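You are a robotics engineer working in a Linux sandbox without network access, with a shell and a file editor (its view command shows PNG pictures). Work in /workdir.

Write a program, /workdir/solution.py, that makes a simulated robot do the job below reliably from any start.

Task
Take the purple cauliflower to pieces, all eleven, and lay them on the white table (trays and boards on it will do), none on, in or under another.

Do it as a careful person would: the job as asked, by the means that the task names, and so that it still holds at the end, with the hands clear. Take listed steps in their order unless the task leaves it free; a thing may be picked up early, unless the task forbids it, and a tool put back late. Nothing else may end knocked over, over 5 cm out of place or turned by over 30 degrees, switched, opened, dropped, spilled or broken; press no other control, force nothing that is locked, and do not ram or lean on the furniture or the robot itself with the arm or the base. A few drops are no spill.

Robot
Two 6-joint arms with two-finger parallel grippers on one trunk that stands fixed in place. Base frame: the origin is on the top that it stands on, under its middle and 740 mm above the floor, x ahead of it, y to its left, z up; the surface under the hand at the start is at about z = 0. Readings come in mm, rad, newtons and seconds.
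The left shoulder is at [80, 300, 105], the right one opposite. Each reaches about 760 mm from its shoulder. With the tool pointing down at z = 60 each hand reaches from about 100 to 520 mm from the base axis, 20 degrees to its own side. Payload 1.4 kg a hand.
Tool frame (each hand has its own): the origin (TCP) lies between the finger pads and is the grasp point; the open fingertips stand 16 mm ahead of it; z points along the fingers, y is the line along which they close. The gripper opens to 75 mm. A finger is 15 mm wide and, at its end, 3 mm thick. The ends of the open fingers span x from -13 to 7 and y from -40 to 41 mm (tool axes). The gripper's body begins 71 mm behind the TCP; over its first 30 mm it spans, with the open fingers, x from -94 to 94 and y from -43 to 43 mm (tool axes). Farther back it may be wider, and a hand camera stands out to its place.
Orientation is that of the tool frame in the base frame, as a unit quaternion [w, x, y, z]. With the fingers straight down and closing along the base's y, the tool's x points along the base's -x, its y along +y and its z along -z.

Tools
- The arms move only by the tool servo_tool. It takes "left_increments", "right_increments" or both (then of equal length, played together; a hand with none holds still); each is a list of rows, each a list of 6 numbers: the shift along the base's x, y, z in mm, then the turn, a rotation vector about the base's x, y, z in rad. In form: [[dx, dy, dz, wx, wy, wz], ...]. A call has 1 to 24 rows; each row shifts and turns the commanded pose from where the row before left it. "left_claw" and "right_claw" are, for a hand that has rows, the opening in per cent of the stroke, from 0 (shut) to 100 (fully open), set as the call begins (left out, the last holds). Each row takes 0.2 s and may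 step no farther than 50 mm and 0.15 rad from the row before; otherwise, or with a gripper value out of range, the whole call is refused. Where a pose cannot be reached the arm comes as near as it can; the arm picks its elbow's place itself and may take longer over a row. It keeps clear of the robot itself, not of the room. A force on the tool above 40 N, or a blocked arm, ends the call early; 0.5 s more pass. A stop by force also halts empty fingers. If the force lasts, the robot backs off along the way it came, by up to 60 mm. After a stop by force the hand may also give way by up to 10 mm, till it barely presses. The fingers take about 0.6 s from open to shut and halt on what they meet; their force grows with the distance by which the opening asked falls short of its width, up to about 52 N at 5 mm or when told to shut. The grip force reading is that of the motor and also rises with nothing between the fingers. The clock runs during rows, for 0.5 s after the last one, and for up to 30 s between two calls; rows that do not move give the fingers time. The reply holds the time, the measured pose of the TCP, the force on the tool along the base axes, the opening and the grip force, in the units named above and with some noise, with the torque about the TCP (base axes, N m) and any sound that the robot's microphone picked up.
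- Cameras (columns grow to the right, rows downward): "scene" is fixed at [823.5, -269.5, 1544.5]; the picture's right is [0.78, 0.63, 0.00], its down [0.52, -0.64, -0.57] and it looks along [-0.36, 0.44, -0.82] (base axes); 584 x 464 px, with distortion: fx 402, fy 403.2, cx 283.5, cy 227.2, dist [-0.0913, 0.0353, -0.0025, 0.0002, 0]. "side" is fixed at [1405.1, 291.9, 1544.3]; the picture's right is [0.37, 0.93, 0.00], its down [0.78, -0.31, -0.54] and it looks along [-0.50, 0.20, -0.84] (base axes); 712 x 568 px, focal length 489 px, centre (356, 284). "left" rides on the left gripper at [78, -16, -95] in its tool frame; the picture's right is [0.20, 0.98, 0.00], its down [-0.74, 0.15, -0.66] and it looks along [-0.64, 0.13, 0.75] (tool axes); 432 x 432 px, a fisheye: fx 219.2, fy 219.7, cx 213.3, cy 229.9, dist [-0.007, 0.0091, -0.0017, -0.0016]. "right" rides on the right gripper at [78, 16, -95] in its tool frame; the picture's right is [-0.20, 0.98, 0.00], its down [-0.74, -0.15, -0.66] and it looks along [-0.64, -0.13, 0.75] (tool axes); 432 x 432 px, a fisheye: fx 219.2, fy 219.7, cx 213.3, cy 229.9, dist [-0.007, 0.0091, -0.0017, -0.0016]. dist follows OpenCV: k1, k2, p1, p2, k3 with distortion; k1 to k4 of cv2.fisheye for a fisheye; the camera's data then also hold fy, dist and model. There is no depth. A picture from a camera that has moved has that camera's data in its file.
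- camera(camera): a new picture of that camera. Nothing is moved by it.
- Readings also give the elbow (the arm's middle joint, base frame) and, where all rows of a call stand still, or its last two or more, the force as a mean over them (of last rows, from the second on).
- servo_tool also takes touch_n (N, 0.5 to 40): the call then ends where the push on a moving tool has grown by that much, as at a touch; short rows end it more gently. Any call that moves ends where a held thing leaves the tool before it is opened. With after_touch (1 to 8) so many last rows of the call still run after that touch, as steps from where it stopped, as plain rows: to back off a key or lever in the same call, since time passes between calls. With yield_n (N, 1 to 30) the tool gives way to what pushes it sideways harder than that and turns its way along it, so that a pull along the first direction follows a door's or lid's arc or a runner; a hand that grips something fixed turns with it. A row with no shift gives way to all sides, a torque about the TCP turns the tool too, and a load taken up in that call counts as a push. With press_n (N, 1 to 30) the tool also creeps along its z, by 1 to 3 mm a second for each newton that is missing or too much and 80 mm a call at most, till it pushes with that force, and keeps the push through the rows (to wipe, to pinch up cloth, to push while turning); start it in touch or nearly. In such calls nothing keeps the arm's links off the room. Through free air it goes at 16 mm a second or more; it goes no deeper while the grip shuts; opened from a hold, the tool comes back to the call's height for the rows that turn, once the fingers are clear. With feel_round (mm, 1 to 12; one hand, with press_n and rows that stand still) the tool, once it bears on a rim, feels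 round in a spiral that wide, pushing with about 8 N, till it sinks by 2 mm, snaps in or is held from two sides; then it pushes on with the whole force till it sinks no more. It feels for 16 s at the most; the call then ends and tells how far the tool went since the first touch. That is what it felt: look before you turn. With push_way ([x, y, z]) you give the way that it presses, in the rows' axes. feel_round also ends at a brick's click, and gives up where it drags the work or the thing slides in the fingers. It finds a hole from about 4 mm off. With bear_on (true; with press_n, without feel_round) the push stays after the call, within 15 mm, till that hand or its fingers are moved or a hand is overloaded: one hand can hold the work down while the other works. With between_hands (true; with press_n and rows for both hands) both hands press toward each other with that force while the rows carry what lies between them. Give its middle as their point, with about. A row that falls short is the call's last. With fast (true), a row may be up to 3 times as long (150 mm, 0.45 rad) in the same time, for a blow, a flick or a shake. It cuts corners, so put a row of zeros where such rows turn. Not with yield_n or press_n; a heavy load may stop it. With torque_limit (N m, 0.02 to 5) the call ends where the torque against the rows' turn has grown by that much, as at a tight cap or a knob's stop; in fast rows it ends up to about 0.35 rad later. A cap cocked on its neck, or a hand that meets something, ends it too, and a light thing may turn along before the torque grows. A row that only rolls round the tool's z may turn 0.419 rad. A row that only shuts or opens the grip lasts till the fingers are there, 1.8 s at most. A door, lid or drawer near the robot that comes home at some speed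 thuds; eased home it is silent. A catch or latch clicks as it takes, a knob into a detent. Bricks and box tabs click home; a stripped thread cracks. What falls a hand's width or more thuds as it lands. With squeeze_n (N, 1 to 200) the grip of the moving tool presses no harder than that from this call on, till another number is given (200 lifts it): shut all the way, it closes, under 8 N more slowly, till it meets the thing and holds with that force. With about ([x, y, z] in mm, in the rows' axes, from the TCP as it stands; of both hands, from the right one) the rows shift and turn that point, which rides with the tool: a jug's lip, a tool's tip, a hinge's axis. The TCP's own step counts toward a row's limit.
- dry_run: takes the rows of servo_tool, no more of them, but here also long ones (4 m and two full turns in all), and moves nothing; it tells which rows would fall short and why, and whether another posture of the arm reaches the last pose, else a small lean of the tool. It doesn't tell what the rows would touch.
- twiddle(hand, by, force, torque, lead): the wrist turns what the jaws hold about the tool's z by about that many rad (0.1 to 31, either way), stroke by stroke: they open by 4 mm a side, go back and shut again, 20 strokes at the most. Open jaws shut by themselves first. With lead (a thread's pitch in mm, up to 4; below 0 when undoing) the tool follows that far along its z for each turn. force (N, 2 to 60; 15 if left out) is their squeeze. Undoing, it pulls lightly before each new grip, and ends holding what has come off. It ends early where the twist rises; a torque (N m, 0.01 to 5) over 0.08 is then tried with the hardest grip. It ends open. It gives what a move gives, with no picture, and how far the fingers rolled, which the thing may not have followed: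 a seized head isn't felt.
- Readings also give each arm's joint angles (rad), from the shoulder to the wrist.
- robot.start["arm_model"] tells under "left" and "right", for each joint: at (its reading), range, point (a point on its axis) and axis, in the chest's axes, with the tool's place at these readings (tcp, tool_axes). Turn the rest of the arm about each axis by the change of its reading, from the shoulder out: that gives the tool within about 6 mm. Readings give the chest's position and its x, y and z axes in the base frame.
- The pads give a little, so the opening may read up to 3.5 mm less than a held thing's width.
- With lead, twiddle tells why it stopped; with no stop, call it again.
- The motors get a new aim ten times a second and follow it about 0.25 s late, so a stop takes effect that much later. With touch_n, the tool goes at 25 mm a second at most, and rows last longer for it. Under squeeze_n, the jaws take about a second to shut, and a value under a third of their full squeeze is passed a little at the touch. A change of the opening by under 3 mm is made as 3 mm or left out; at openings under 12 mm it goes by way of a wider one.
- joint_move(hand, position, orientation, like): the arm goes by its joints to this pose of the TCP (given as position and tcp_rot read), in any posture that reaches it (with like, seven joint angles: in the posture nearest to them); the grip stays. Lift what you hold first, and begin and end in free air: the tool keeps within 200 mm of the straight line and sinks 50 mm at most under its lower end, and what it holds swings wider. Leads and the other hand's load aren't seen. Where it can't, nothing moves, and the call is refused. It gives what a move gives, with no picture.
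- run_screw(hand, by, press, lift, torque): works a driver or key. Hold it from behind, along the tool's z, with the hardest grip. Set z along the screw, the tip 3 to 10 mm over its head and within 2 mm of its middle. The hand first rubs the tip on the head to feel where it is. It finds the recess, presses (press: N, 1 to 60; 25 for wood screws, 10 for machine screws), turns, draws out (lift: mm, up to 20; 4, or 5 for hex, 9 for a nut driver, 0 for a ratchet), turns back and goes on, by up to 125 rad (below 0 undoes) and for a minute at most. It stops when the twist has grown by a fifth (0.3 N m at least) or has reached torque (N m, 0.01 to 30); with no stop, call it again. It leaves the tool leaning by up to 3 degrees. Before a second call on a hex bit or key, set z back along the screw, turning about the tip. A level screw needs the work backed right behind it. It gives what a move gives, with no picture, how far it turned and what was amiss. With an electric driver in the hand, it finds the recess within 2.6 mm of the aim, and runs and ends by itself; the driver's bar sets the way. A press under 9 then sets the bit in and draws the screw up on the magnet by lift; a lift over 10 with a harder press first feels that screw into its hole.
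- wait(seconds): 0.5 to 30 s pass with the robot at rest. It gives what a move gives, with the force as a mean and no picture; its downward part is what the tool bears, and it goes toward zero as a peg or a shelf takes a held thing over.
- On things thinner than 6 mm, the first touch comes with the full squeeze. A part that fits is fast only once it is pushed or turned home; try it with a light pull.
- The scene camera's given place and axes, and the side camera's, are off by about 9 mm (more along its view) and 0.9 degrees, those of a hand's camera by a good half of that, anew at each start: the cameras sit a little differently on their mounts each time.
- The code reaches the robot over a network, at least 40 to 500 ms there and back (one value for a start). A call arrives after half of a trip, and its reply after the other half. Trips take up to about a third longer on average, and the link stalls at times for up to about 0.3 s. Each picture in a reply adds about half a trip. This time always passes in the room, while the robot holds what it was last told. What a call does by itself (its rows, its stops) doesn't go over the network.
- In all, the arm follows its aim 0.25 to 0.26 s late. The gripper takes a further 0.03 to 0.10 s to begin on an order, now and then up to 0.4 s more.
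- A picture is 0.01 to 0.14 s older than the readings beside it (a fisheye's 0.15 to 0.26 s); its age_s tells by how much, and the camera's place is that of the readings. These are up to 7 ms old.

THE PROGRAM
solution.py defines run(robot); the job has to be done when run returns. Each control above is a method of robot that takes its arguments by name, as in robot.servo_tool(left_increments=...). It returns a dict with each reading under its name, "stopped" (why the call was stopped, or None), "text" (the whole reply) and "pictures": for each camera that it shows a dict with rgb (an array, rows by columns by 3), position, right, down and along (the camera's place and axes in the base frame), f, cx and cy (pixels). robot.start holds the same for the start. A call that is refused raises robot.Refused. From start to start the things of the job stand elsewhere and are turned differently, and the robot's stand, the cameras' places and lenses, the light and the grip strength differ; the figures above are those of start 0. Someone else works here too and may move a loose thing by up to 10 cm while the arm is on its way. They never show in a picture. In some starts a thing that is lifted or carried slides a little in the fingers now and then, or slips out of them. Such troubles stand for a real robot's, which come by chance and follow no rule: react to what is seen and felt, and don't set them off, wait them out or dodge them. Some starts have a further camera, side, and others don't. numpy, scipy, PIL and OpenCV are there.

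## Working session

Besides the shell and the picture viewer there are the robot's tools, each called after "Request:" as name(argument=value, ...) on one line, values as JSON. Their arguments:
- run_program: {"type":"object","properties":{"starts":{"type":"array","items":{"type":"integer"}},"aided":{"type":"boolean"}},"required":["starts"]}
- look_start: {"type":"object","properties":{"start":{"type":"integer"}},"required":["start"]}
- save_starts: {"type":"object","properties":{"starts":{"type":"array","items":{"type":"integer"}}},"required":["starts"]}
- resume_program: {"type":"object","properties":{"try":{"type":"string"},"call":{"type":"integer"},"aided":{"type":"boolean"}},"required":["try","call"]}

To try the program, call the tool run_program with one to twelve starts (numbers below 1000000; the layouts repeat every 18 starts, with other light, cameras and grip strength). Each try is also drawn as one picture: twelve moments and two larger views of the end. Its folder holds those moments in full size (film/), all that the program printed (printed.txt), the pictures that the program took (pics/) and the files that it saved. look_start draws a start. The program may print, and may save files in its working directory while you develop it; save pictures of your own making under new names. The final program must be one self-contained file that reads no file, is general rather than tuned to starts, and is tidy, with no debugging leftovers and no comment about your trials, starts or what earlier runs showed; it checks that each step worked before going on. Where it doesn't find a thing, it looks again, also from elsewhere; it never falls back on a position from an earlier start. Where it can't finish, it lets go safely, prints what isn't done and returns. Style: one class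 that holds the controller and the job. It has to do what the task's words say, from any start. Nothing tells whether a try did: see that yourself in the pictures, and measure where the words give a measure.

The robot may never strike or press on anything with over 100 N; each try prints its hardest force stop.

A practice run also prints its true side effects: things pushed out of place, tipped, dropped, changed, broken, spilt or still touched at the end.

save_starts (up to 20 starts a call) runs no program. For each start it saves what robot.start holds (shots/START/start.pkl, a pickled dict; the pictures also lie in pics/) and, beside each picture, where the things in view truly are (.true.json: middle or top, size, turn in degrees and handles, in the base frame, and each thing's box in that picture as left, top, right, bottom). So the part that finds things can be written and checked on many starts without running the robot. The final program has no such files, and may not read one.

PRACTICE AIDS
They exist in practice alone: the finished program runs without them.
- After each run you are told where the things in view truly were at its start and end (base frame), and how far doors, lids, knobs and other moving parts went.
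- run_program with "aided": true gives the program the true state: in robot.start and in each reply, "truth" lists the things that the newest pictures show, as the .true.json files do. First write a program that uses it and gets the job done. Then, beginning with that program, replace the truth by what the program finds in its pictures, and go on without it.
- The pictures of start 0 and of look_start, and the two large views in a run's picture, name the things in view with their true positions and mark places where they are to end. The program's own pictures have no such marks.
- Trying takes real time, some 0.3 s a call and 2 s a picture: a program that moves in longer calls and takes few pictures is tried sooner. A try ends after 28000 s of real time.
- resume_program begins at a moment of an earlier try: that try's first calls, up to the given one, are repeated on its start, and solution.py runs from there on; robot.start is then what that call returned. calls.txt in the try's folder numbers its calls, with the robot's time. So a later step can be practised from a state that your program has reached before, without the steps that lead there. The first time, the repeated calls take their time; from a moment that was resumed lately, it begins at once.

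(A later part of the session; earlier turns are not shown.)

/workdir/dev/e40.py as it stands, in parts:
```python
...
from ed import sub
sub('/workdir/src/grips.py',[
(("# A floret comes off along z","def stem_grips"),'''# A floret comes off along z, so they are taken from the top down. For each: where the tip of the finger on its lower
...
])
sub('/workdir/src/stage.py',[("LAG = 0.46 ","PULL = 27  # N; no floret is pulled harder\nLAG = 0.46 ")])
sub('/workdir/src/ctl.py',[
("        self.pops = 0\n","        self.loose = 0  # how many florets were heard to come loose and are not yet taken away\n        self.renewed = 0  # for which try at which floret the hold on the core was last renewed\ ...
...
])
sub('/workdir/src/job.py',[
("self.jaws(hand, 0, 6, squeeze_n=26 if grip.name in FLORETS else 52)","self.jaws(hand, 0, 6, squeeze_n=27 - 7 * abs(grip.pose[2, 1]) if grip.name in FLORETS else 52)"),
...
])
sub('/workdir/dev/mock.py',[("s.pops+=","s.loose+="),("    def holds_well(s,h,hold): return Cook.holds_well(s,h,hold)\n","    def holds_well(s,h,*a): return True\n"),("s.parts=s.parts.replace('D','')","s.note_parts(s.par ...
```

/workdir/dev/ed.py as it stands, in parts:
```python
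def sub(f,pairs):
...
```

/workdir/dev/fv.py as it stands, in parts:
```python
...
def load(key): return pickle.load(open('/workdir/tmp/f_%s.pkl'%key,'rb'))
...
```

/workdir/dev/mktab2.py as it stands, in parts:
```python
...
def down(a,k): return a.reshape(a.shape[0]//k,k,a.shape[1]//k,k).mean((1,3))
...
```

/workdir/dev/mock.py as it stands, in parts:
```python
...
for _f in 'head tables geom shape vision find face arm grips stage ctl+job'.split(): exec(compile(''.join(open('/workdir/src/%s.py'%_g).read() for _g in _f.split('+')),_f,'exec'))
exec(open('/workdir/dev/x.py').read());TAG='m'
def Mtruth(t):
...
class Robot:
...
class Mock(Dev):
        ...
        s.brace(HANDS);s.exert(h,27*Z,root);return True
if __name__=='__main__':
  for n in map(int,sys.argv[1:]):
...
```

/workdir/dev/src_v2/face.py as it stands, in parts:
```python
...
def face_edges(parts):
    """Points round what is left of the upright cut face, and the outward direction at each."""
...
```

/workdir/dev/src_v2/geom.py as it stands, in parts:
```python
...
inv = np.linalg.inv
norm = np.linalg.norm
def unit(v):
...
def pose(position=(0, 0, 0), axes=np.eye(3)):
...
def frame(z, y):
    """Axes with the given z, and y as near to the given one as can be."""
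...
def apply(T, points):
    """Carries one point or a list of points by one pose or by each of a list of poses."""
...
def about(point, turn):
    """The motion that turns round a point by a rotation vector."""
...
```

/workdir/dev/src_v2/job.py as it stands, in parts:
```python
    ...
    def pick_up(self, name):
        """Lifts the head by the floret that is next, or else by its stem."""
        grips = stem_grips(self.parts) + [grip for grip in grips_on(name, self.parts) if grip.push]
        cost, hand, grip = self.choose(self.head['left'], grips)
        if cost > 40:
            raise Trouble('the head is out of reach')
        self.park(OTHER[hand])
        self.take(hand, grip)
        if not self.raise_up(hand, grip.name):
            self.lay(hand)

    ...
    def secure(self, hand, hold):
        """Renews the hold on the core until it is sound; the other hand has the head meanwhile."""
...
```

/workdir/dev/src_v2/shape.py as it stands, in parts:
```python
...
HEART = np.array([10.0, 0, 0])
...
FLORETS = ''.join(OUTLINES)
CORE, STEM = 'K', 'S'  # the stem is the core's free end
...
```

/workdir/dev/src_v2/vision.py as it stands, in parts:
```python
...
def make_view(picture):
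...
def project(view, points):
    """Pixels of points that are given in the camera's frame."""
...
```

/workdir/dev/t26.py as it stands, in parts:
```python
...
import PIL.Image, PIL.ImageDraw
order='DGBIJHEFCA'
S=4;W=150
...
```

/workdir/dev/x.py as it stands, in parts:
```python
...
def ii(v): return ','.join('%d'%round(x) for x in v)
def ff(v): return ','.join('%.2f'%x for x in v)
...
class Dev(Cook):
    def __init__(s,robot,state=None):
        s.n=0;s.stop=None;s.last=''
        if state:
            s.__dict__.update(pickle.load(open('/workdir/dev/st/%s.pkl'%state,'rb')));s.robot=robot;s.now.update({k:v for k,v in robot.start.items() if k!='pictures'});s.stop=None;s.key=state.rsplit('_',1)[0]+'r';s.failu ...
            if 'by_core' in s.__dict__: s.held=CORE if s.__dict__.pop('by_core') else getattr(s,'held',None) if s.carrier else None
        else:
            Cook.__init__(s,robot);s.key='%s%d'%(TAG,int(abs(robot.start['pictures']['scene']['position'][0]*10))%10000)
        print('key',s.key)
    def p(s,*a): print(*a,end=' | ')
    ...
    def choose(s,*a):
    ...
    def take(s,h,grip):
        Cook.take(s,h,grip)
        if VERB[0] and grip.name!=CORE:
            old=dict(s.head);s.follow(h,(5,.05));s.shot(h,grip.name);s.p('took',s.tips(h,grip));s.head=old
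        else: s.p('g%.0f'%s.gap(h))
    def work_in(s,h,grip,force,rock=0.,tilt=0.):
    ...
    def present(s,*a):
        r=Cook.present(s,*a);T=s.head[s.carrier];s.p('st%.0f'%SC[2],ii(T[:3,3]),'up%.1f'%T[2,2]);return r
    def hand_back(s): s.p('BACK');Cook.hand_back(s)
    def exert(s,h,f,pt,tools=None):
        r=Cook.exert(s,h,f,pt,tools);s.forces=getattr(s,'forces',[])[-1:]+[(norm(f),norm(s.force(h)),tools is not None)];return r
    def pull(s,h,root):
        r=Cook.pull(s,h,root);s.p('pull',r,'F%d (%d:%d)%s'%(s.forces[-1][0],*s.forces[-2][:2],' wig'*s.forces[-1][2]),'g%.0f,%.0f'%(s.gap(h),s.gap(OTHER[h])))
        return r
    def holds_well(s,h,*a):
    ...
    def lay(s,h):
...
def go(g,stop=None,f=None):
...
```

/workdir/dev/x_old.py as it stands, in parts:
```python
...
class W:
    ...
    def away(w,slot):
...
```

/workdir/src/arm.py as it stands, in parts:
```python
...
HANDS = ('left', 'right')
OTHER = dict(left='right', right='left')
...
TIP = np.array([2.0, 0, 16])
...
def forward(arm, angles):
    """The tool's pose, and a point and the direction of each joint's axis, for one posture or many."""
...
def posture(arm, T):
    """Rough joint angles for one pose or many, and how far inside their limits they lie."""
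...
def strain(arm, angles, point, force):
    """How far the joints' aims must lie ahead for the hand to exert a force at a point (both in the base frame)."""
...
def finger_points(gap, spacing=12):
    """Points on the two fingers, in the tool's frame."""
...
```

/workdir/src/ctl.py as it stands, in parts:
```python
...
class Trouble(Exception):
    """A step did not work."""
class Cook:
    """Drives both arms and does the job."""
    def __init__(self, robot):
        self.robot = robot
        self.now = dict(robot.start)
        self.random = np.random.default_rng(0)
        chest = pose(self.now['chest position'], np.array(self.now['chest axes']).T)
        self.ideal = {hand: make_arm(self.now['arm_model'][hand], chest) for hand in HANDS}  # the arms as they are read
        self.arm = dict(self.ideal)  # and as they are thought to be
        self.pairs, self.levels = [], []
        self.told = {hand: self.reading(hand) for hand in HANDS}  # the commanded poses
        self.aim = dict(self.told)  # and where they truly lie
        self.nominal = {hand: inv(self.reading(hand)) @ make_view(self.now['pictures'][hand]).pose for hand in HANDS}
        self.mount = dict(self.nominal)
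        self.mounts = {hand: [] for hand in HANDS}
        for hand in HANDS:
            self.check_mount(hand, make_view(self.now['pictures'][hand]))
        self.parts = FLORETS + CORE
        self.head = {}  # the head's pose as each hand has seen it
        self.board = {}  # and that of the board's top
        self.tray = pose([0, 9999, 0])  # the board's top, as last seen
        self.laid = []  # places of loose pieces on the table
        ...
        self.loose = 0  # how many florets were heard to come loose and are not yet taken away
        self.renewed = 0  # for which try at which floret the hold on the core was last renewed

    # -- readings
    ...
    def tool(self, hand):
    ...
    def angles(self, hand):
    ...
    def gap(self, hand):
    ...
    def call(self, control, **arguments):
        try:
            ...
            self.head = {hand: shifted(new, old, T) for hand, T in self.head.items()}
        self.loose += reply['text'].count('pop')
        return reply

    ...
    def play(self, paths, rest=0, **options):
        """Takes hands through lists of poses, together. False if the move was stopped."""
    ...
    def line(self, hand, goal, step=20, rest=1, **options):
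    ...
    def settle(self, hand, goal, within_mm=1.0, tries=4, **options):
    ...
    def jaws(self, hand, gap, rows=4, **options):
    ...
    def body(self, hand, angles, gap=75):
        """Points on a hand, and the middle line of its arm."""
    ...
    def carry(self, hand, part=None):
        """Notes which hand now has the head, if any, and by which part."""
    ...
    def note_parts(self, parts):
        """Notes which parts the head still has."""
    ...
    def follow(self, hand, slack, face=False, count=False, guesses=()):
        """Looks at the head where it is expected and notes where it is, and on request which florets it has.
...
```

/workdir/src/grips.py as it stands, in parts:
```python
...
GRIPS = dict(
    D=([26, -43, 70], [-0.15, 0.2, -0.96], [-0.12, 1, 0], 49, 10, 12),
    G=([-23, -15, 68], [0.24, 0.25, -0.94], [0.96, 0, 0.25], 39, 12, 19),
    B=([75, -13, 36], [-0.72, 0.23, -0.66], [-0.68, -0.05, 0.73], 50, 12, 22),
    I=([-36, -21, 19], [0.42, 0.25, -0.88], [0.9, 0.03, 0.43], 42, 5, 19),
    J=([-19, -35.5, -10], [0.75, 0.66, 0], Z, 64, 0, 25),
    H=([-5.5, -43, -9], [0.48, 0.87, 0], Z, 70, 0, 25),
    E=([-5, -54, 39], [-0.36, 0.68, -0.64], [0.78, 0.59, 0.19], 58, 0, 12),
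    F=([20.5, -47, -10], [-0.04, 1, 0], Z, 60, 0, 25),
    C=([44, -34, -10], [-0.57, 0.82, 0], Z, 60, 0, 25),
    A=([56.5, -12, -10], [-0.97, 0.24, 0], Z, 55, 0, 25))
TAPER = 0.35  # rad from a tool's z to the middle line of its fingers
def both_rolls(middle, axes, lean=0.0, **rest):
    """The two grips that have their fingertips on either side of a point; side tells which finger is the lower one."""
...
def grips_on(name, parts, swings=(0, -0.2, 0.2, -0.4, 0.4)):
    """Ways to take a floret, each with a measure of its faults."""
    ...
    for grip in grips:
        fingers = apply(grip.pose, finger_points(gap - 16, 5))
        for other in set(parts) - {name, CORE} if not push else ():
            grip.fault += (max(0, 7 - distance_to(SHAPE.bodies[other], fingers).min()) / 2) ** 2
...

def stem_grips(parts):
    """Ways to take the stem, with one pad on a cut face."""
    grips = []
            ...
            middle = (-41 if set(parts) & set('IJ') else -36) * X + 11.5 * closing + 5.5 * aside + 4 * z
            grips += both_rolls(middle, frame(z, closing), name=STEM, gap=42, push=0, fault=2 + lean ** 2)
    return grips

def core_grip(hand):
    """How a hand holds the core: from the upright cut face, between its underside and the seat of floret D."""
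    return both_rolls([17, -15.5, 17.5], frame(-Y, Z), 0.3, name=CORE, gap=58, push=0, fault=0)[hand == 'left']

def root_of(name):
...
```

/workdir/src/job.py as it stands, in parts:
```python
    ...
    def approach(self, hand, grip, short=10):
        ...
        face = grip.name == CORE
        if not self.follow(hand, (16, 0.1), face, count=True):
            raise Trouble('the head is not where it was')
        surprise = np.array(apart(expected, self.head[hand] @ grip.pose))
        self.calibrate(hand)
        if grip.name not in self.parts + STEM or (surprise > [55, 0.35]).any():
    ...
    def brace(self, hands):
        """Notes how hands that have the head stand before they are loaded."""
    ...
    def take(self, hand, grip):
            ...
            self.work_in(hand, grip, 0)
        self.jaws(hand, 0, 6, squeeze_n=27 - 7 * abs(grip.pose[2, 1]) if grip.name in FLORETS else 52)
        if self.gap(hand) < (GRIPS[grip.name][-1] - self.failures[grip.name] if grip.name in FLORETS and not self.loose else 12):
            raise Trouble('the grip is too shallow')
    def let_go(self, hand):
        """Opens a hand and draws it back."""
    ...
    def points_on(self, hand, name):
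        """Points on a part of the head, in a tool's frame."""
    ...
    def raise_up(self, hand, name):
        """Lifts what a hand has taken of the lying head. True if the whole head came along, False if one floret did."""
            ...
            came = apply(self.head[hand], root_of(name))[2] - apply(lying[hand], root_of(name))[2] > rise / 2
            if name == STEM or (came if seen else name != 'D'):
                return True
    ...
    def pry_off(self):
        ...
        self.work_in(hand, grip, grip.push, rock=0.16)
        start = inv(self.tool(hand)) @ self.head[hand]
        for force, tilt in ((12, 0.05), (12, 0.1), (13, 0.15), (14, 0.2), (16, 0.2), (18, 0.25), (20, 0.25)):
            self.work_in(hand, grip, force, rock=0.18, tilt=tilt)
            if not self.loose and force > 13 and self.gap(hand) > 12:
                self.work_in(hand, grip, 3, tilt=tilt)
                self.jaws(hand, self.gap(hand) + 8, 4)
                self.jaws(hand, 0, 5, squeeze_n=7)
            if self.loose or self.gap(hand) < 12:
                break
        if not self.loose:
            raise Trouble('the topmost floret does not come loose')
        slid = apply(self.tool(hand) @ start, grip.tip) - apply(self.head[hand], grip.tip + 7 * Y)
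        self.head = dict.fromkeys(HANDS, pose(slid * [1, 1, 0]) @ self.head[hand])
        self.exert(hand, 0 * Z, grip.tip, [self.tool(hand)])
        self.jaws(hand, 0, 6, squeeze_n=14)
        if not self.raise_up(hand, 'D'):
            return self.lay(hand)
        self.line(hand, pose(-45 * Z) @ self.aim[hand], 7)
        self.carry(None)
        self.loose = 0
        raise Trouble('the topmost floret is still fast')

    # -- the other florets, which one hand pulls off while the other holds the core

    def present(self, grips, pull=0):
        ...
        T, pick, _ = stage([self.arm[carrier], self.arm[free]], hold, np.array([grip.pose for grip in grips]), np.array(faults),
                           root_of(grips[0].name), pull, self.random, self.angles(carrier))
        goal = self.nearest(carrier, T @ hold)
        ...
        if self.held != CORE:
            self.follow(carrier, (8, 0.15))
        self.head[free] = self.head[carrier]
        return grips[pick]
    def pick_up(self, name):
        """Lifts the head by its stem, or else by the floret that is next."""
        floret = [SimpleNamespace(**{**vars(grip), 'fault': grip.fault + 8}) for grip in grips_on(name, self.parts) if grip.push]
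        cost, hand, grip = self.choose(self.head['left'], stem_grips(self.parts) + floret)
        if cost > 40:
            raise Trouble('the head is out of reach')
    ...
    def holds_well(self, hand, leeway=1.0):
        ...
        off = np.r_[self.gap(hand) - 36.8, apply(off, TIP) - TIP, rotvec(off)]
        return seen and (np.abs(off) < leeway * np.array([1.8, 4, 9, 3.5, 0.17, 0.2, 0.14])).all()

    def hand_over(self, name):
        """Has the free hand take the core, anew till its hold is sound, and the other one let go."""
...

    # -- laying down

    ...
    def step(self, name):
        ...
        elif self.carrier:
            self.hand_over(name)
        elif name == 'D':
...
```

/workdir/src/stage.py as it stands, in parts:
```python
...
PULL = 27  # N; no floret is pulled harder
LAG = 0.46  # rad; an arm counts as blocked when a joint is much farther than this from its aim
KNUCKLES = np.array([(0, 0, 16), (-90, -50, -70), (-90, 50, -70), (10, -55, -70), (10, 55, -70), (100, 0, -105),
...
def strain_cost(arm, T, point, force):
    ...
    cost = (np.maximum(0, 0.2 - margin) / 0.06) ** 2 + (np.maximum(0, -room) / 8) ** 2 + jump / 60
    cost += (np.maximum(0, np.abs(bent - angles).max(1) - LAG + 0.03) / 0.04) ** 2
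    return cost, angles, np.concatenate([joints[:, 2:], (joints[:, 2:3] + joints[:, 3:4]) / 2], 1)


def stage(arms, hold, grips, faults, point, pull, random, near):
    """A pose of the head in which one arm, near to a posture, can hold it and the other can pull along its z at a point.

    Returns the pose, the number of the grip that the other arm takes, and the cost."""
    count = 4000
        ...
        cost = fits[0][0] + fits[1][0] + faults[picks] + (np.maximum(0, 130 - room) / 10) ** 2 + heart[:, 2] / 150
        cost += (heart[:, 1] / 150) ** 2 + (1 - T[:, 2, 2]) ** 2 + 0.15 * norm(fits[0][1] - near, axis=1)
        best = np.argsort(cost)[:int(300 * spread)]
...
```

```bash
cd /workdir; cat > dev/lg.sh <<'E'
#!/bin/bash
# lg.sh run "starts" [all]
for s in $2; do echo "== $s $(head -1 runs/$1_start$s/printed.txt)"; grep -v '^$' runs/$1_start$s/printed.txt | sed 's/took [^|]*| //; s/ | /|/g; s/Trouble: the/T:/; s/ t[0-9]* / /; s/STOP row . (\(.\)[a-z]* hand): held thing left tool/LEFT\1/g; s/STOP row . (\(.\)[a-z]* hand): arm was blocked/BLOCKED\1/g; s/ 0,0,0 0° BAD/!/g; s/pull True /+/; s/pull False F0 /-/; s/see \([lr]\) /\1/g' | if [ -z "$3" ]; then grep -E 'T:|Trouble|BLOCKED|LEFT|thud|CENSUS|BACK|TURN|CRASH|END|Not done|Error'; else cat; fi | cut -c1-${W:-260}; done
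E
bash dev/lg.sh 133 "36 37 38 39 40 41"
```

```text
== 36 key d5686
@8 ABCDEFGHIJK: TURN|Dl f7.1 s-1 c13|35,-39,73/31,-1,80 g35|l0.83 11,6,-1 13° |yaw-102|
@31 ABCDEFGHIJK: TURN|Dr f1.8 s1 c90|20,-31,72/17,2,80 g31|r0.77 -4,-5,2 0° |yaw-143|
@53 ABCDEFGHIJK: Dl f0.4 s-1 c3|22,-34,75/19,-1,83 g31|w10 21,-32,70 g31|w12 21,-28,61 g33|w12 17,-24,59 g33|<pop>|w13 14,-19,55 g32|<snap>|l0.72 -3,8,-3 0° |T: topmost floret is still fast
@84 ABCDEFGHIJK: Dl f0.4 s-1 c2|23,-35,71/19,-2,78 g31|w10 20,-32,66 g32|w12 18,-28,58 g33|l0.76 -7,10,-1 4° |T: topmost floret is still fast
@142 ABCEFGHIJK: Gl f9.8 s1 c10|-13,-7,73/9,-7,78 g19|T: grip is too shallow
@214 ABCEFGHIJK: hold 0.62 -1,-3,0 0,0,-1° g36.9|st6 300,-53,188 up0.4|Gl f0.4 s1|-16,-11,71/8,-11,78 g22|LEFTl|T: grip is too shallow
@238 ABCEFGHIJK: hold 0.64 -1,-3,0 0,1,-2° g36.9|BACK|st3 287,-12,142 up0.7|Sl f2.3 s-1|-38,1,4/-38,-25,4 g23|LEFTl|
@262 ABCEFGHIJK: l0.00!|st1 275,3,106 up0.8|Kr f0.0 s-1|r0.38!|T: head is not where it was
@274 ABCEFGHIJK: new 357,-74|id l 357,-74,30 False 0.79|Trouble: no place to look from
END @284 cpu60 ABCEFGHIJK
== 37 key d3930
@37 ABCEFGHIJK: Sr f3.1 s1 c3|r0.37!|r0.00!|-38,3,4/-38,-22,4 g22|r0.00!|LEFTr|T: fingers slid off
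@61 ABCEFGHIJK: Sr f3.1 s1 c3|-37,0,3/-37,-24,3 g21|r0.00!|LEFTr|T: fingers slid off
@167 ABCEFHIJK: hold 0.71 -1,-2,-1 -1,-1,-1° g36.7|st6 350,41,133 up0.3|Br f0.0 s-1|69,-20,37/47,-21,61 g29|LEFTr|<pop, thud, thud>|+F23 (21:20) g0,37|T: floret slipped out of the fingers
@198 ABCEFHIJK: hold 0.59 1,0,-4 -5,-1,-10° g36.7|st7 340,84,130 up0.4|Br f0.0 s-1|CENSUS ACEFHIJK|T: head is not as it was
@244 ACEFHJK: hold 0.63 0,2,-2 -8,-1,-9° g36.4|st12 331,3,163 up0.3|Jr f5.6 s1|-18,-37,3/-18,-37,41 g35|BLOCKEDr|-(25:26) g39,36|T: floret does not come off
@276 ACEFHJK: hold 0.42 1,3,-1 -17,0,-4° g36.1|st10 471,13,238 up0.6|Jr f2.4 s-1|-18,-33,7/-18,-33,45 g34|r0.40!|<pop>|+F21 (19:22) g33,36|STOP row 16 (right hand): held thing left tool|<thud>|T: arm was stopped on its way
@307 ACEFHK: hold 0.46 0,2,-2 -17,1,-3° g35.9|st6 457,22,242 up0.5|Hr f0.0 s-1|-5,-43,3/-6,-42,58 g52|<pop>|<pop, thud>|+F25 (23:24) g38,35|lay 314,-233|
@345 ACEFK: hold 0.46 -2,4,1 -17,8,2° g34.8|st6 425,62,120 up0.3|Er f0.0 s1|CENSUS ACEK|4,-47,41/31,-26,47 g32|<pop>|+F21 (19:18) g30,34|lay 449,-161|
@382 ACK: HOLD 0.57 1,6,-1 -22,11,0° g33.5|BACK|st3 443,-14,101 up0.9|Sr f2.0 s-1|r0.00!|T: head is not where it was
@432 AK: l0.76 4,-4,-3 7° |HOLD 0.76 2,4,-5 -26,14,-3° g33.3|BACK|st3 442,19,102 up1.0|Sr f2.0 s1|r0.00!|T: head is not where it was
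END @442 cpu62 AK
== 38 key d5420
@8 ABCDEFGHIJK: Dl f0.4 s1 c0|19,-37,72/16,-3,79 g32|w10 15,-34,70 g32|w12 17,-29,63 g33|<pop>|w12 14,-27,60 g35|<snap>|l0.63 -6,5,-3 8° |<pop>|T: topmost floret is still fast
@42 ABCDEFGHIJK: Dl f0.4 s1 c1|T: fingers met nothing
@63 ABCDEFGHIJK: Dl f0.4 s1 c1|23,-34,69/20,-2,76 g29|w10 15,-31,65 g29|w12 6,-28,64 g29|w12 -4,-24,63 g29|w13 -16,-19,61 g29|w14 -22,-13,55 g30|w16 -31,-2,47 g30|w18 -44,4,42 g30|w20 -59,7,42 g30|T: topmost floret does not come loose
@106 ABCDEFGHIJK: TURN|Dr f1.8 s-1 c1|28,-31,63/26,-3,69 g26|r0.81 -9,-6,0 1° |yaw85|
@129 ABCDEFGHIJK: Dl f0.4 s1 c1|21,-34,70/18,-2,77 g30|w10 16,-31,65 g30|w12 10,-29,64 g30|w12 3,-27,62 g30|w13 -4,-23,57 g30|w14 -13,-17,53 g30|w16 -24,-9,48 g30|w18 -37,-3,43 g29|w20 -55,0,42 g30|T: topmost floret does not come loose
@173 ABCDEFGHIJK: Dr f0.4 s-1 c5|CENSUS ABCEFGHIJK|T: head is not as it was
@183 ABCEFGHIJK: Sr f3.7 s1 c4|-3,-5,57/-2,-49,63 g42|LEFTr|<pop>|T: fingers slid off
@211 ABCEFGHIJK: Sr f3.1 s-1 c3|-38,-1,2/-38,-24,2 g21|LEFTr|T: fingers slid off
END @234 cpu53 ABCEFGHIJK
== 39 key d5881
@39 ABCEFGHIJK: Sr f3.1 s1 c3|r0.30!|-34,-1,4/-34,-25,4 g21|r0.37!|LEFTr|T: fingers slid off
@63 ABCEFGHIJK: Sr f3.1 s1 c3|-38,-1,4/-38,-24,4 g20|LEFTr|T: grip is too shallow
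@108 ABCEFGHIJK: st1 325,6,103 up0.8|Kr f0.0 s-1|r0.26!|r0.27!|T: fingers met nothing
@129 ABCEFGHIJK: l0.00!|st1 311,7,105 up0.8|Kr f0.0 s-1|r0.34!|T: head is not where it was
@138 ABCEFGHIJK: l0.07!|st1 304,-7,103 up0.8|Kr f0.0 s-1|r0.33!|T: head is not where it was
@147 ABCEFGHIJK: l0.00!|st1 323,2,104 up0.8|Kr f0.0 s-1|r0.34!|T: head is not where it was
@156 ABCEFGHIJK: l0.07!|st1 326,7,107 up0.8|Kr f0.0 s-1|r0.36!|T: head is not where it was
@165 ABCEFGHIJK: l0.07!|st1 355,9,102 up0.8|Kr f0.0 s-1|r0.34!|T: head is not where it was
END @174 cpu70 ABCEFGHIJK
== 40 key d5041
@56 ABCEFGHIJK: LEFTr|T: arm was stopped on its way
@152 ABCEFHIJK: hold 0.50 -4,-1,4 2,-1,0° g36.4|st6 392,79,123 up0.4|Br f0.0 s-1|69,-14,40/45,-16,65 g31|LEFTr|<pop>|+F25 (27:27) g2,36|T: floret slipped out of the fingers
@327 ACEFK: l0.45 -11,-2,0 7° |HOLD 0.45 -11,0,0 -2,-9,3° g35.0|BACK|st3 500,4,106 up0.9|Sr f2.0 s-1|r0.00!|T: head is not where it was
@338 ACEFK: hold 0.52 -8,-1,-1 2,-10,1° g34.7|st7 298,62,239 up0.9|Er f0.4 s1|6,-47,40/35,-24,47 g35|-(25:27) g32,34|T: floret does not come off
@374 ACEFK: l0.63 4,16,8 4° |HOLD 0.63 0,8,13 -1,-9,4° g34.4|BACK|st3 473,3,106 up0.9|Sr f2.1 s-1|r0.00!|T: head is not where it was
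@385 ACEFK: l0.47 7,-17,-13 14° |hold 0.47 2,-1,-4 11,-9,-2° g34.4|st7 379,85,206 up0.4|Er f0.4 s1|r0.00!|T: head is not where it was
@396 ACEFK: l0.51 6,13,8 18° |HOLD 0.51 9,4,0 -6,-6,4° g34.4|BACK|st3 483,-8,94 up0.9|Sr f2.1 s-1|r0.00!|T: head is not where it was
@472 ACK: l0.31!|HOLD 0.31 8,0,-7 -10,2,0° g32.8|BACK|st3 503,11,103 up0.9|Sr f2.0 s1|r0.00!|T: head is not where it was
END @482 cpu61 ACK
== 41 key d5931
@8 ABCDEFGHIJK: TURN|Dl f0.4 s1 c1|26,-37,71/22,-2,79 g32|l0.68 -9,5,1 3° |yaw111|
@247 ACEFHK: l0.49 10,-5,-6 10° |hold 0.49 -1,0,-2 4,0,-8° g36.6|st7 339,25,250 up0.6|Hr f0.4 s1|r0.34!|T: head is not where it was
@292 ACEFK: hold 0.49 1,-1,-4 6,4,-9° g36.5|st7 432,95,163 up0.3|Er f0.4 s1|5,-47,38/34,-25,45 g34|LEFTl|<thud>|+F23 (21:19) g11,0|T: core slipped out of the fingers
@325 ACEFK: r0.00!|st1 343,19,84 up0.8|Kl f0.0 s1|l0.22!|T: head is not where it was
@337 ACEFK: new 372,-215|new 391,-134|new 447,-291 387,-145|T: head is not to be found
@350 ACEFK: new 372,-215|new 391,-135|new 447,-291 387,-146|T: head is not to be found
@364 ACEFK: new 372,-215|new 391,-134|new 447,-290 387,-146|T: head is not to be found
@378 ACEFK: new 372,-215|new 448,-283 390,-135|new 447,-291 388,-147|T: head is not to be found
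END @392 cpu50 ACEFK
```

```bash
cd /workdir; ls runs/133_start41/pics | tail -32 | grep png | tr '\n' ' '; python - <<'E'
import cv2,glob,numpy as np
f=sorted(glob.glob('/workdir/runs/133_start41/pics/*.png'))[-5:]
ims=[cv2.resize(cv2.imread(x),(300,300)) for x in f]
g=sorted(glob.glob('/workdir/runs/133_start41/film/*.png'))[-1];print(g)
e=cv2.imread(g);ims.append(cv2.resize(e,(300,300)))
cv2.imwrite('/workdir/tmp/v.png',np.vstack([np.hstack(ims[:3]),np.hstack(ims[3:])]))
E
cat > dev/t27.py <<'E'
exec(open('dev/mock.py').read().split("if __name__")[0])
order='DGBIJHEFCA'
r=Robot(0);g=Mock(r)
for name in sys.argv[1]:
  parts=order[order.index(name):]+'K'
  for holder in sys.argv[2].split(','):
    print(name,holder,end=': ')
    for gr in grips_on(name,parts,[float(x) for x in sys.argv[3].split(',')]):
        arms=[g.arm[holder],g.arm[OTHER[holder]]]
        T,_,c=stage(arms,core_grip(holder).pose,gr.pose[None],np.zeros(1),root_of(name),PULL,np.random.default_rng(0),g.angles(holder))
        lag=[np.abs(strain(a,posture(a,T@P)[0],apply(T,root_of(name)),PULL*T[:3,2])).max() for a,P in zip(arms,(core_grip(holder).pose,gr.pose))]
        print('[%s s%d f%.1f c%.1f lag%.2f z%d]'%(ff(gr.pose[:2,2]),gr.side,gr.fault,c,max(lag),T[2,3]),end=' ')
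    print()
E
python dev/t27.py JH left -0.6,-0.3,0,0.3
```

```text
397_right.png 400_left.png 402_left.png 405_right.png 409_left.png 412_right.png 415_left.png 417_left.png 420_right.png 423_left.png 427_right.png 430_left.png 432_left.png 435_right.png 438_left.png 441_right.png /workdir/runs/133_start41/film/11_779s.png
J left: [0.97,-0.23 s-1 f9.3 c12.9 lag0.47 z478] [0.89,0.45 s1 f14.0 c6.2 lag0.44 z214] [1.00,0.07 s-1 f3.5 c22.2 lag0.51 z211] [0.72,0.70 s1 f6.9 c6.4 lag0.44 z158] [0.93,0.36 s-1 f2.5 c11.6 lag0.47 z241] [0.48,0.88 s1 f6.7 c6.5 lag0.43 z167] [0.78,0.62 s-1 f4.3 c7.6 lag0.42 z226] [0.20,0.98 s1 f10.2 c6.8 lag0.44 z189] 
H left: [0.99,0.12 s-1 f4.4 c22.0 lag0.52 z181] [0.68,0.73 s1 f11.1 c6.5 lag0.43 z160] [0.91,0.40 s-1 f1.2 c12.0 lag0.48 z241] [0.44,0.90 s1 f3.8 c6.5 lag0.43 z166] [0.75,0.66 s-1 f0.0 c8.0 lag0.44 z282] [0.15,0.99 s1 f0.4 c6.9 lag0.44 z198] [0.53,0.85 s-1 f5.1 c7.2 lag0.40 z288] [-0.15,0.99 s1 f13.0 c7.5 lag0.45 z290] 
```

View /workdir/tmp/v.png

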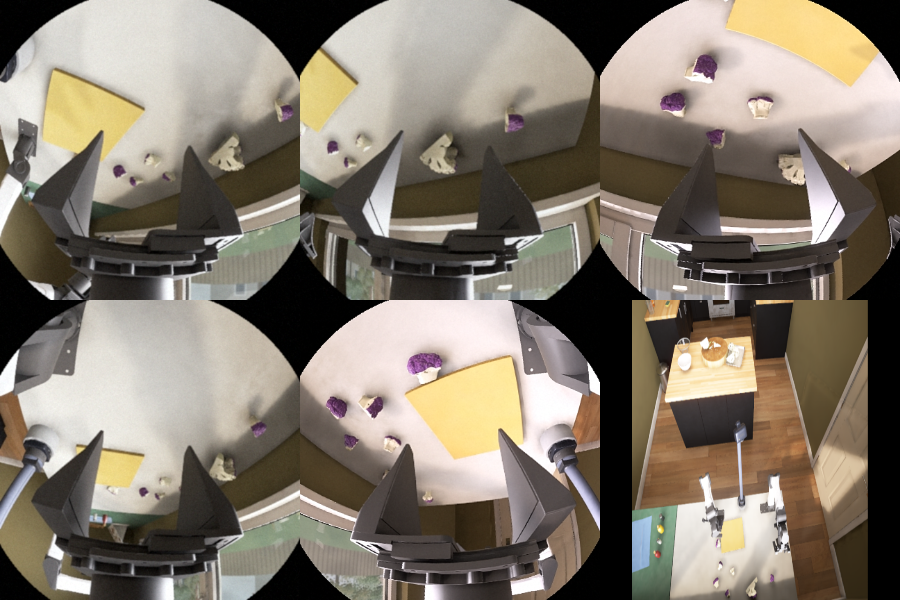

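```bash
cd /workdir; cat > dev/t29.py <<'E'
exec(open('dev/mock.py').read().split("if __name__")[0])
np.set_printoptions(precision=2)
g=Mock(Robot(0));print(g.arm['right'].limits,g.arm['right'].home)
for key,lo,hi,t in (('d9241',306,340,'blk'),('d9241',340,376,'ok'),('d872',251,283,'blk'),('d872',283,318,'ok'),('d7714',243,275,'blk'),('d7603',235,272,'ok s1'),('d3930',244,276,'blk')):
    r=[r for r in pickle.load(open('tmp/b133/f_%s.pkl'%key,'rb')) if lo<r['n']<hi and r['h']=='right'][-1]
    H=r['heads']['right'];q=r['q']['right'];s=strain(g.arm['right'],q,apply(H,root_of('J')),21*H[:3,2])
    ql=r['q']['left'];sl=strain(g.arm['left'],ql,apply(H,root_of('J')),-21*H[:3,2])
    a=g.body('right',q+s);b=g.body('left',ql+sl);c=g.body('left',ql)
    print(t,q,s,'sag',r['sag']['right'],'room %d %d'%(cdist(np.vstack(a),np.vstack(b)).min(),cdist(np.vstack(a),np.vstack(c)).min()),ii(forward(g.arm['right'],q+s)[1][4]))
E
python dev/t29.py; grep -h -o 'STOP row[^|]*blocked[^|]*' runs/133_*/printed.txt | head -3
```

```text
[[-2.58 -1.54  0.03 -1.54  0.03 -2.06]
 [ 3.02  2.06  3.05  1.54  3.11  2.06]] [0.01 0.44 1.29 1.42 1.56 0.01]
blk [ 0.67 -0.2   2.    0.34  1.19 -0.53] [-0.09 -0.01 -0.05 -0.3   0.35 -0.13] sag [ 0.    0.01  0.   -0.01  0.01  0.01] room 82 76 307,-138,406
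ok [0.28 0.48 1.34 0.5  0.76 1.87] [-0.07 -0.04 -0.08 -0.35  0.15  0.07] sag [ 0.02 -0.03  0.07 -0.08  0.03  0.05] room 104 89 517,-201,384
blk [ 0.43 -0.05  1.94  0.28  0.81 -0.68] [-0.09 -0.   -0.06 -0.35  0.31 -0.12] sag [ 0.01  0.01 -0.   -0.01  0.02  0.  ] room 95 97 377,-185,390
ok [0.34 0.48 1.32 0.26 0.65 1.77] [-0.05 -0.07 -0.09 -0.31  0.11  0.1 ] sag [ 0.02 -0.01  0.04 -0.07  0.03  0.05] room 114 88 490,-170,427
blk [ 0.56 -0.34  2.1   0.39  1.16 -0.59] [-0.09 -0.02 -0.06 -0.34  0.33 -0.07] sag [ 0.01  0.   -0.01 -0.02  0.01  0.01] room 83 82 289,-183,413
ok s1 [ 0.49 -0.15  2.03  0.44  0.94 -0.58] [-0.09  0.01 -0.04 -0.3   0.35 -0.08] sag [ 0.    0.01  0.   -0.01  0.   -0.  ] room 72 78 354,-175,364
blk [ 0.54 -0.33  2.2   0.27  1.01 -0.58] [-0.09 -0.01 -0.06 -0.34  0.34 -0.09] sag [ 0.    0.    0.   -0.01  0.    0.  ] room 87 101 295,-184,386
STOP row 4 (right hand): arm was blocked 
STOP row 4 (right hand): arm was blocked 
STOP row 4 (right hand): arm was blocked 
```

```bash
cd /workdir; cat > dev/e41.py <<'E'
import sys;sys.path.insert(0,'/workdir/dev')
from ed import sub
sub('/workdir/src/grips.py',[
("J=([-19, -35.5, -10], [0.75, 0.66, 0], Z, 64, 0, 25)","J=([-23, -34, -10], [0.8, 0.6, 0], Z, 62, 0, 25)"),
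("H=([-5.5, -43, -9], [0.48, 0.87, 0], Z, 70, 0, 25)","H=([-7, -43, -9], [0.6, 0.8, 0], Z, 68, 0, 25)"),
("[20.5, -47, -10], [-0.04, 1, 0], Z, 60, 0, 25)","[19.5, -47, -10], [0.02, 1, 0], Z, 58, 0, 22)"),
("[44, -34, -10], [-0.57, 0.82, 0], Z, 60, 0, 25)","[43, -35, -10], [-0.52, 0.85, 0], Z, 58, 0, 22)"),
("Z, 55, 0, 25))","Z, 52, 0, 19))"),
("        fingers = apply(grip.pose, finger_points(gap - 16, 5))\n","        fingers = apply(grip.pose, np.vstack([finger_points(gap - 18, 5) - margin * X for margin in (0, 4)]))\n"),
("[17, -15.5, 17.5]","[16.5, -19, 17.5]"),
('''            grips += both_rolls(middle, frame(z, closing), name=STEM, gap=42, push=0, fault=2 + lean ** 2)
    return grips''','''            grips += both_rolls(middle, frame(z, closing), name=STEM, gap=42, push=0, fault=5 + lean ** 2)
    return [grip for grip in grips if grip.pose[0, 0] > -0.1]'''),
('"""Ways to take the stem, with one pad on a cut face."""','"""Ways to take the stem, with one pad on a cut face and the broad side of the fingers away from the florets."""'),
])
sub('/workdir/src/stage.py',[
("    cost += (np.maximum(0, np.abs(bent - angles).max(1) - LAG + 0.03) / 0.04) ** 2\n","    cost += (np.maximum(0, np.maximum(np.abs(bent - angles).max(1), 0.8 * norm(bent - angles, axis=1)) - LAG) / 0.04) ** 2\n"),
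("LAG = 0.46 ","LAG = 0.43 "),
("def stage(arms, hold, grips, faults, point, pull, random, near):","def stage(arms, hold, grips, faults, point, pull, up, random, near):"),
("    Returns the pose, the number","    The longer up is, the more is it kept upright. Returns the pose, the number"),
("(1 - T[:, 2, 2]) ** 2","(norm(up) - T[:, 2, :3] @ up) ** 2"),
])
sub('/workdir/src/ctl.py',[
("        self.renewed = 0  # for which try at which floret the hold on the core was last renewed\n",""),
("self.loose += reply['text'].count('pop')","self.loose = max(0, self.loose + reply['text'].count('pop') - reply['text'].count('snap'))"),
])
sub('/workdir/src/job.py',[
("squeeze_n=27 - 7 * abs(grip.pose[2, 1]) if","squeeze_n=min(28, BRUISE - abs(grip.pose[2, 1]) * PULL / 2) if"),
("        if self.gap(hand) < (GRIPS[grip.name][-1] - self.failures[grip.name] if grip.name in FLORETS and not self.loose else 12):",
 "        pulling = self.held == CORE and not self.loose\n        if self.gap(hand) < (GRIPS[grip.name][-1] - self.failures[grip.name] if pulling else 12):"),
(("        start = inv(self.tool(hand)) @ self.head[hand]","    # -- the other florets"),'''        start = inv(self.tool(hand)) @ self.head[hand]
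        for force, tilt in ((12, 0.05), (12, 0.1), (13, 0.15), (14, 0.2), (16, 0.2), (18, 0.25), (20, 0.25)):
            self.work_in(hand, grip, force, rock=0.18, tilt=tilt)
            slid = apply(self.tool(hand) @ start, grip.tip) - apply(self.head[hand], grip.tip + 7 * Y)
            if self.loose:
                self.exert(hand, 0 * Z, grip.tip, [self.tool(hand)])
                self.jaws(hand, 0, 6, squeeze_n=12)
            if self.loose or self.gap(hand) < 12 or norm(slid[:2]) > 55:
                break
            if force > 13:
                self.work_in(hand, grip, 3, tilt=tilt)
                self.jaws(hand, self.gap(hand) + 8, 4)
            self.jaws(hand, 0, 5 if force > 13 else 1, squeeze_n=7)
        self.head = dict.fromkeys(HANDS, pose(slid * [1, 1, 0]) @ self.head[hand])
        self.exert(hand, 0 * Z, grip.tip, [self.tool(hand)])
        if not self.raise_up(hand, 'D'):
            return self.lay(hand)
        self.loose = 0
        self.line(hand, pose(-45 * Z) @ self.aim[hand], 7, touch_n=8)
        self.carry(None)
        raise Trouble('the topmost floret is still fast')

'''),
("            if name == STEM or (came if seen else name != 'D'):","            if name == STEM or (came if seen else not self.loose):"),
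("                           root_of(grips[0].name), pull, self.random,","                           root_of(grips[0].name), pull, Z if self.held == CORE else 25 * self.head[carrier][2, :3], self.random,\n                          "),
('''            self.follow(carrier, (8, 0.15))
''','''            swung = [self.tool(carrier) @ about(TIP, angle * Y) @ inv(self.tool(carrier)) for angle in (-0.5, -0.25, 0.25, 0.5)]
            if not self.follow(carrier, (8, 0.15)):
                self.follow(carrier, (8, 0.15), guesses=[swing @ self.head[carrier] for swing in swung])
'''),
('''        """Lifts the head by its stem, or else by the floret that is next."""
        floret = [SimpleNamespace(**{**vars(grip), 'fault': grip.fault + 8}) for grip in grips_on(name, self.parts) if grip.push]
        cost, hand, grip = self.choose(self.head['left'], stem_grips(self.parts) + floret)
''','''        """Lifts the head by the floret that is next, or else by its stem."""
        cost, hand, grip = self.choose(self.head['left'], grips_on(name, self.parts) + stem_grips(self.parts))
'''),
("np.array([1.8, 4, 9, 3.5, 0.17, 0.2, 0.14])","np.array([2.2, 4.5, 9, 4, 0.16, 0.18, 0.14])"),
(("    def hand_over(","    def pull("),'''    def secure(self, hand):
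        """Renews the hold on the core until it is sound; the other hand has the head meanwhile."""
        for _ in range(2):
            if self.loose or self.gap(OTHER[hand]) < 12:
                break
            self.jaws(hand, 50, 4)
            for _ in range(2):
                self.follow(hand, (4, 0.08), face=True)
                self.settle(hand, self.head[hand] @ core_grip(hand).pose, 1.5, 2)
            self.jaws(hand, 0, 7, squeeze_n=10)
            self.jaws(hand, 0, 5, squeeze_n=52)
            if self.holds_well(hand):
                break
        if not 30 < self.gap(hand) < 43:
            raise Trouble('the hold on the core is not sound')
        self.carry(hand, CORE)

    def hand_over(self):
        """Has the free hand take the core, and the other one let go."""
        giver, hand = self.carrier, OTHER[self.carrier]
        self.take(hand, self.present([core_grip(hand)]))
        if not self.holds_well(hand):
            self.secure(hand)
        if self.loose and self.held in FLORETS:
            name = self.held
            self.carry(hand, CORE)
            return self.pull_off(giver, name)
        self.carry(hand, CORE)
        self.let_go(giver)

'''),
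("self.hand_over(name)","self.hand_over()"),
(("    def pull(","    # -- laying down"),'''    def pull(self, worker, name):
        """Pulls the hands apart along the head's z, harder and harder. True if a floret has come away."""
        self.brace(HANDS)
        root, grip = root_of(name), inv(self.head[worker]) @ self.tool(worker)
        roots = {hand: apply(inv(stance.tool) @ stance.head, root) for hand, stance in self.stance.items()}
        out = unit((root - HEART) * [1, 1, 0])

        def parted():
            return norm(apply(inv(self.head[worker]) @ self.tool(worker) @ inv(grip), root) - root)

        def wiggle(force):
            turns = [self.stance[worker].head @ about(root, 0.15 * way) @ grip for way in (Z, -Z, X, -X, Y, -Y, 0 * Z)]
            return self.exert(worker, force * (Z + 0.3 * out), root, turns)

        loose = 0
        for force, aside in [(force, 0) for force in (8, 14, 17, 19, 21, 23, 25, PULL)] + [(PULL - 2, way) for way in (0.3, -0.3)]:
            for hand, stance in self.stance.items():
                given = pose(apply(self.tool(hand), roots[hand]) - apply(stance.head, root))
                stance.tool, stance.head = given @ stance.tool, given @ stance.head
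            free = self.exert(worker, force * (Z + (aside + 0.3 * (name == 'E')) * out), root)
            for light in (10, 14) if self.loose > loose else ():
                free = free and (parted() > 40 or wiggle(light))
            loose = self.loose
            if not free:
                self.play({worker: [self.aim[worker]]}, 3)
            if not free or parted() > 40 or min(map(self.gap, HANDS)) < 8:
                break
        if parted() > (40 if self.loose else 110):
            return True
        self.brace(HANDS) if not free else self.exert(worker, 0 * Z, root)
        return False

    def pull_off(self, worker, name):
        """Pulls off the floret that a hand has taken, and lays it down."""
        holder = OTHER[worker]
        points, head = self.points_on(worker, name), inv(self.tool(worker)) @ self.head[worker]
        parted = self.pull(worker, name)
        if self.gap(worker) < 8:
            raise Trouble('the floret slipped out of the fingers')
        if self.gap(holder) < 15:
            self.head = dict.fromkeys(HANDS, self.tool(worker) @ head)
            self.carry(worker, name)
            if not self.loose or self.follow(worker, (8, 0.1)):
                raise Trouble('the core slipped out of the fingers')
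            self.carry(None)
            self.head = {}
        elif not parted:
            raise Trouble('the floret does not come off')
        self.note_parts(self.parts.replace(name, ''))
        self.load[worker] = points
        self.carry(self.carrier, self.held)
        self.lay(worker)

    def pick_off(self, name):
        """Takes a floret off the head that is held by its core."""
        holder, worker = self.carrier, OTHER[self.carrier]
        sound = self.holds_well(holder, 1.5) and self.failures[name] % 3 < 2
        self.take(worker, self.present(grips_on(name, self.parts), PULL))
        if not sound and not self.loose:
            self.carry(worker, name)
            self.secure(holder)
        self.pull_off(worker, name)

'''),
("        self.brace(HANDS) if not free else self.exert(worker, 0 * Z, root)\n","        if free:\n            self.exert(worker, 0 * Z, root)\n"),
('''        if not self.follow(hand, (16, 0.1), face, count=True):
''','''        if not self.follow(hand, (16, 0.1), face, count=True):
            if self.loose and self.parts == grip.name + CORE:
                self.note_parts(CORE)
'''),
])
sub('/workdir/src/stage.py',[("LAG = 0.43 ","BRUISE = 35.5  # N; nor does a finger press harder on one\nLAG = 0.43 ")])
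sub('/workdir/dev/x.py',[("    def hand_back(s): s.p('BACK');Cook.hand_back(s)\n","    def secure(s,h): s.p('SECURE');Cook.secure(s,h)\n"),("if VERB[0] and grip.name!=CORE:","if VERB[0]>1 and grip.name!=CORE:"),("s.forces=getattr(s,'forces',[])[-1:]","s.forces=getattr(s,'forces',[(0,0,0)])[-1:]")])
sub('/workdir/dev/mock.py',[("    def pull(s,h,root):\n        s.brace(HANDS);s.exert(h,27*Z,root)","    def pull(s,h,name):\n        s.brace(HANDS);s.exert(h,27*Z,root_of(name))")])
sub('/workdir/dev/t27.py',[("PULL,np.random","PULL,Z,np.random")])
E
python dev/e41.py; python dev/mock.py 1 12 2>&1 | cut -c1-160;  python dev/t27.py JHFC left -0.4,-0.2,0,0.2 | sed 's/ lag/ /g'
```

```text
== start 1
@0 t0 ABCDEFGHIJK: 168,-31,12 yaw87 | cal 0,0,0,0,0,0 0,0,0,0,0,0 mount 1:-4,-3,-1 1:6,-2,4 | 
@5 t19 ABCDEFGHIJK: D l f0.4 s1 cost0.5 | lay 286,162 | 
@33 t81 ABCEFGHIJK: G r f0.4 s-1 cost0.5 | 
@50 t112 ABCEFGHIJK: st1 359,1,116 up1.0 | K l f0.0 s1  | 
@63 t141 ABCEFGHIJK: st5 439,23,126 up0.4 | G r f0.0 s1  | lay 500,-260 | 
@88 t202 ABCEFHIJK: st6 334,78,122 up0.3 | B r f0.0 s-1  | lay 396,-244 | 
@109 t245 ACEFHIJK: st11 397,54,149 up0.4 | I r f0.4 s1  | lay 289,-249 | 
@130 t290 ACEFHJK: st8 293,12,188 up0.1 | J r f0.0 s1  | lay 430,-144 | 
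@148 t328 ACEFHK: st8 331,-4,204 up0.2 | H r f0.0 s1  | lay 529,-134 | 
@166 t367 ACEFK: st6 241,47,226 up0.9 | E r f0.4 s1  | lay 347,-73 | 
@183 t403 ACFK: st7 384,10,274 up1.0 | F r f0.0 s-1  | lay 234,-82 | 
@203 t449 ACK: st7 418,33,161 up0.1 | C r f0.5 s1  | lay 367,45 | 
@223 t496 AK: st5 308,26,116 up0.2 | A r f0.0 s1  | lay 341,-171 | 
@242 t540 K: 
@243 t542 K: lay 389,245 | 
end K t558 cpu6

== start 12
@0 t0 ABCDEFGHIJK: 363,-116,12 yaw-171 | cal 0,0,0,0,0,0 0,0,0,0,0,0 mount 1:2,4,-3 1:8,-1,-4 | 
@5 t17 ABCDEFGHIJK: D r f0.4 s1 cost0.5 | lay 409,-237 | 
@32 t74 ABCEFGHIJK: G l f1.8 s1 cost2.2 | 
@49 t103 ABCEFGHIJK: st1 268,19,115 up1.0 | K r f0.0 s-1  | 
@62 t131 ABCEFGHIJK: st5 381,-70,229 up0.5 | G l f0.0 s1  | lay 386,258 | 
@82 t175 ABCEFHIJK: st6 365,-110,180 up0.3 | B l f0.0 s-1  | lay 503,258 | 
@105 t226 ACEFHIJK: st11 359,-81,145 up0.4 | I l f0.0 s1  | lay 499,150 | 
@126 t272 ACEFHJK: st8 382,7,200 up-0.1 | J l f0.4 s-1  | lay 302,188 | 
@144 t311 ACEFHK: st8 420,-68,206 up-0.1 | H l f0.0 s-1  | lay 396,110 | 
@163 t352 ACEFK: st5 251,3,160 up0.4 | E l f0.0 s1  | lay 489,51 | 
@182 t394 ACFK: st7 407,-37,248 up0.9 | F l f0.0 s1  | lay 153,-36 | 
@202 t440 ACK: st8 484,-43,243 up0.8 | C l f0.4 s1  | lay 275,85 | 
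@221 t485 AK: st6 339,-46,175 up0.7 | A l f0.0 s-1  | lay 154,89 | 
@238 t521 K: 
@239 t525 K: lay 551,-255 | 
end K t544 cpu8
J left: [0.99,-0.11 s-1 f2.3 c16.2 0.51 z400] [0.83,0.56 s1 f3.3 c6.6 0.45 z199] [1.00,0.09 s-1 f1.1 c18.3 0.52 z406] [0.70,0.71 s1 f0.6 c8.1 0.48 z171] [0.96,0.29 s-1 f0.4 c13.4 0.49 z226] [0.55,0.84 s1 f0.0 c8.3 0.49 z172] [0.88,0.47 s-1 f1.0 c8.9 0.46 z254] [0.37,0.93 s1 f0.8 c8.3 0.49 z185] 
H left: [0.98,0.18 s-1 f1.8 c19.6 0.50 z182] [0.64,0.77 s1 f2.3 c8.3 0.49 z160] [0.93,0.37 s-1 f0.4 c12.9 0.48 z223] [0.47,0.88 s1 f0.5 c8.4 0.48 z159] [0.84,0.55 s-1 f0.0 c9.3 0.46 z223] [0.29,0.96 s1 f0.0 c8.6 0.49 z166] [0.71,0.70 s-1 f0.4 c7.3 0.42 z268] [0.09,1.00 s1 f0.4 c8.7 0.49 z220] 
F left: [0.70,0.72 s-1 f1.8 c7.7 0.43 z264] [0.07,1.00 s1 f2.2 c8.2 0.48 z232] [0.54,0.84 s-1 f0.4 c7.3 0.42 z264] [-0.13,0.99 s1 f0.5 c9.0 0.48 z313] [0.36,0.93 s-1 f0.0 c7.0 0.40 z271] [-0.32,0.95 s1 f0.0 c16.4 0.51 z283] [0.17,0.99 s-1 f0.7 c7.2 0.43 z250] [-0.51,0.86 s1 f1.4 c11.7 0.49 z274] 
C left: [0.20,0.98 s-1 f1.8 c7.3 0.42 z264] [-0.48,0.88 s1 f1.9 c10.6 0.46 z274] [0.00,1.00 s-1 f0.4 c7.8 0.42 z301] [-0.64,0.77 s1 f0.4 c9.6 0.47 z223] [-0.20,0.98 s-1 f0.0 c9.2 0.41 z361] [-0.78,0.62 s1 f0.0 c8.0 0.46 z152] [-0.39,0.92 s-1 f0.4 c11.8 0.47 z236] [-0.89,0.45 s1 f0.5 c6.4 0.45 z128] 
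```

```bash
cd /workdir; cat > dev/t30.py <<'E'
exec(open('dev/mock.py').read().split("if __name__")[0])
ims=[]
for a in sys.argv[2:]:
    key,n=a.split(':');R=pickle.load(open('%s/f_%s.pkl'%(sys.argv[1],key),'rb'));r=min(R,key=lambda r:abs(r['n']-int(n)))
    view=make_view(r['pic']);im=cv2.resize(np.asarray(r['pic']['rgb'])[...,::-1].copy(),None,fx=2,fy=2,interpolation=cv2.INTER_CUBIC)
    for H,c in ((r['old'],(255,0,0)),(r['new'],(0,0,255))):
        T=inv(r['cam'])@H
        for q in project(view,apply(T,face_edges(r['parts'])[0])): cv2.circle(im,tuple((2*q+.5).astype(int).tolist()),1,c,-1)
    c=(2*project(view,apply(T,[20,0,25]))).astype(int).clip(240,620);im=im[c[1]-200:c[1]+200,c[0]-240:c[0]+240].copy()
    cv2.putText(im,'%s %d %s %.2f'%(key,r['n'],r['parts'],r['score']),(3,14),0,0.5,(0,0,255),1);ims.append(im)
while len(ims)%3: ims.append(0*im)
cv2.imwrite('tmp/v.png',np.vstack([np.hstack(ims[i:i+3]) for i in range(0,len(ims),3)]))
E
python dev/t30.py tmp/b133 d5041:328 d5041:375 d5041:397 d5931:248 d7603:469 d872:434
```

```text
(no output)
```

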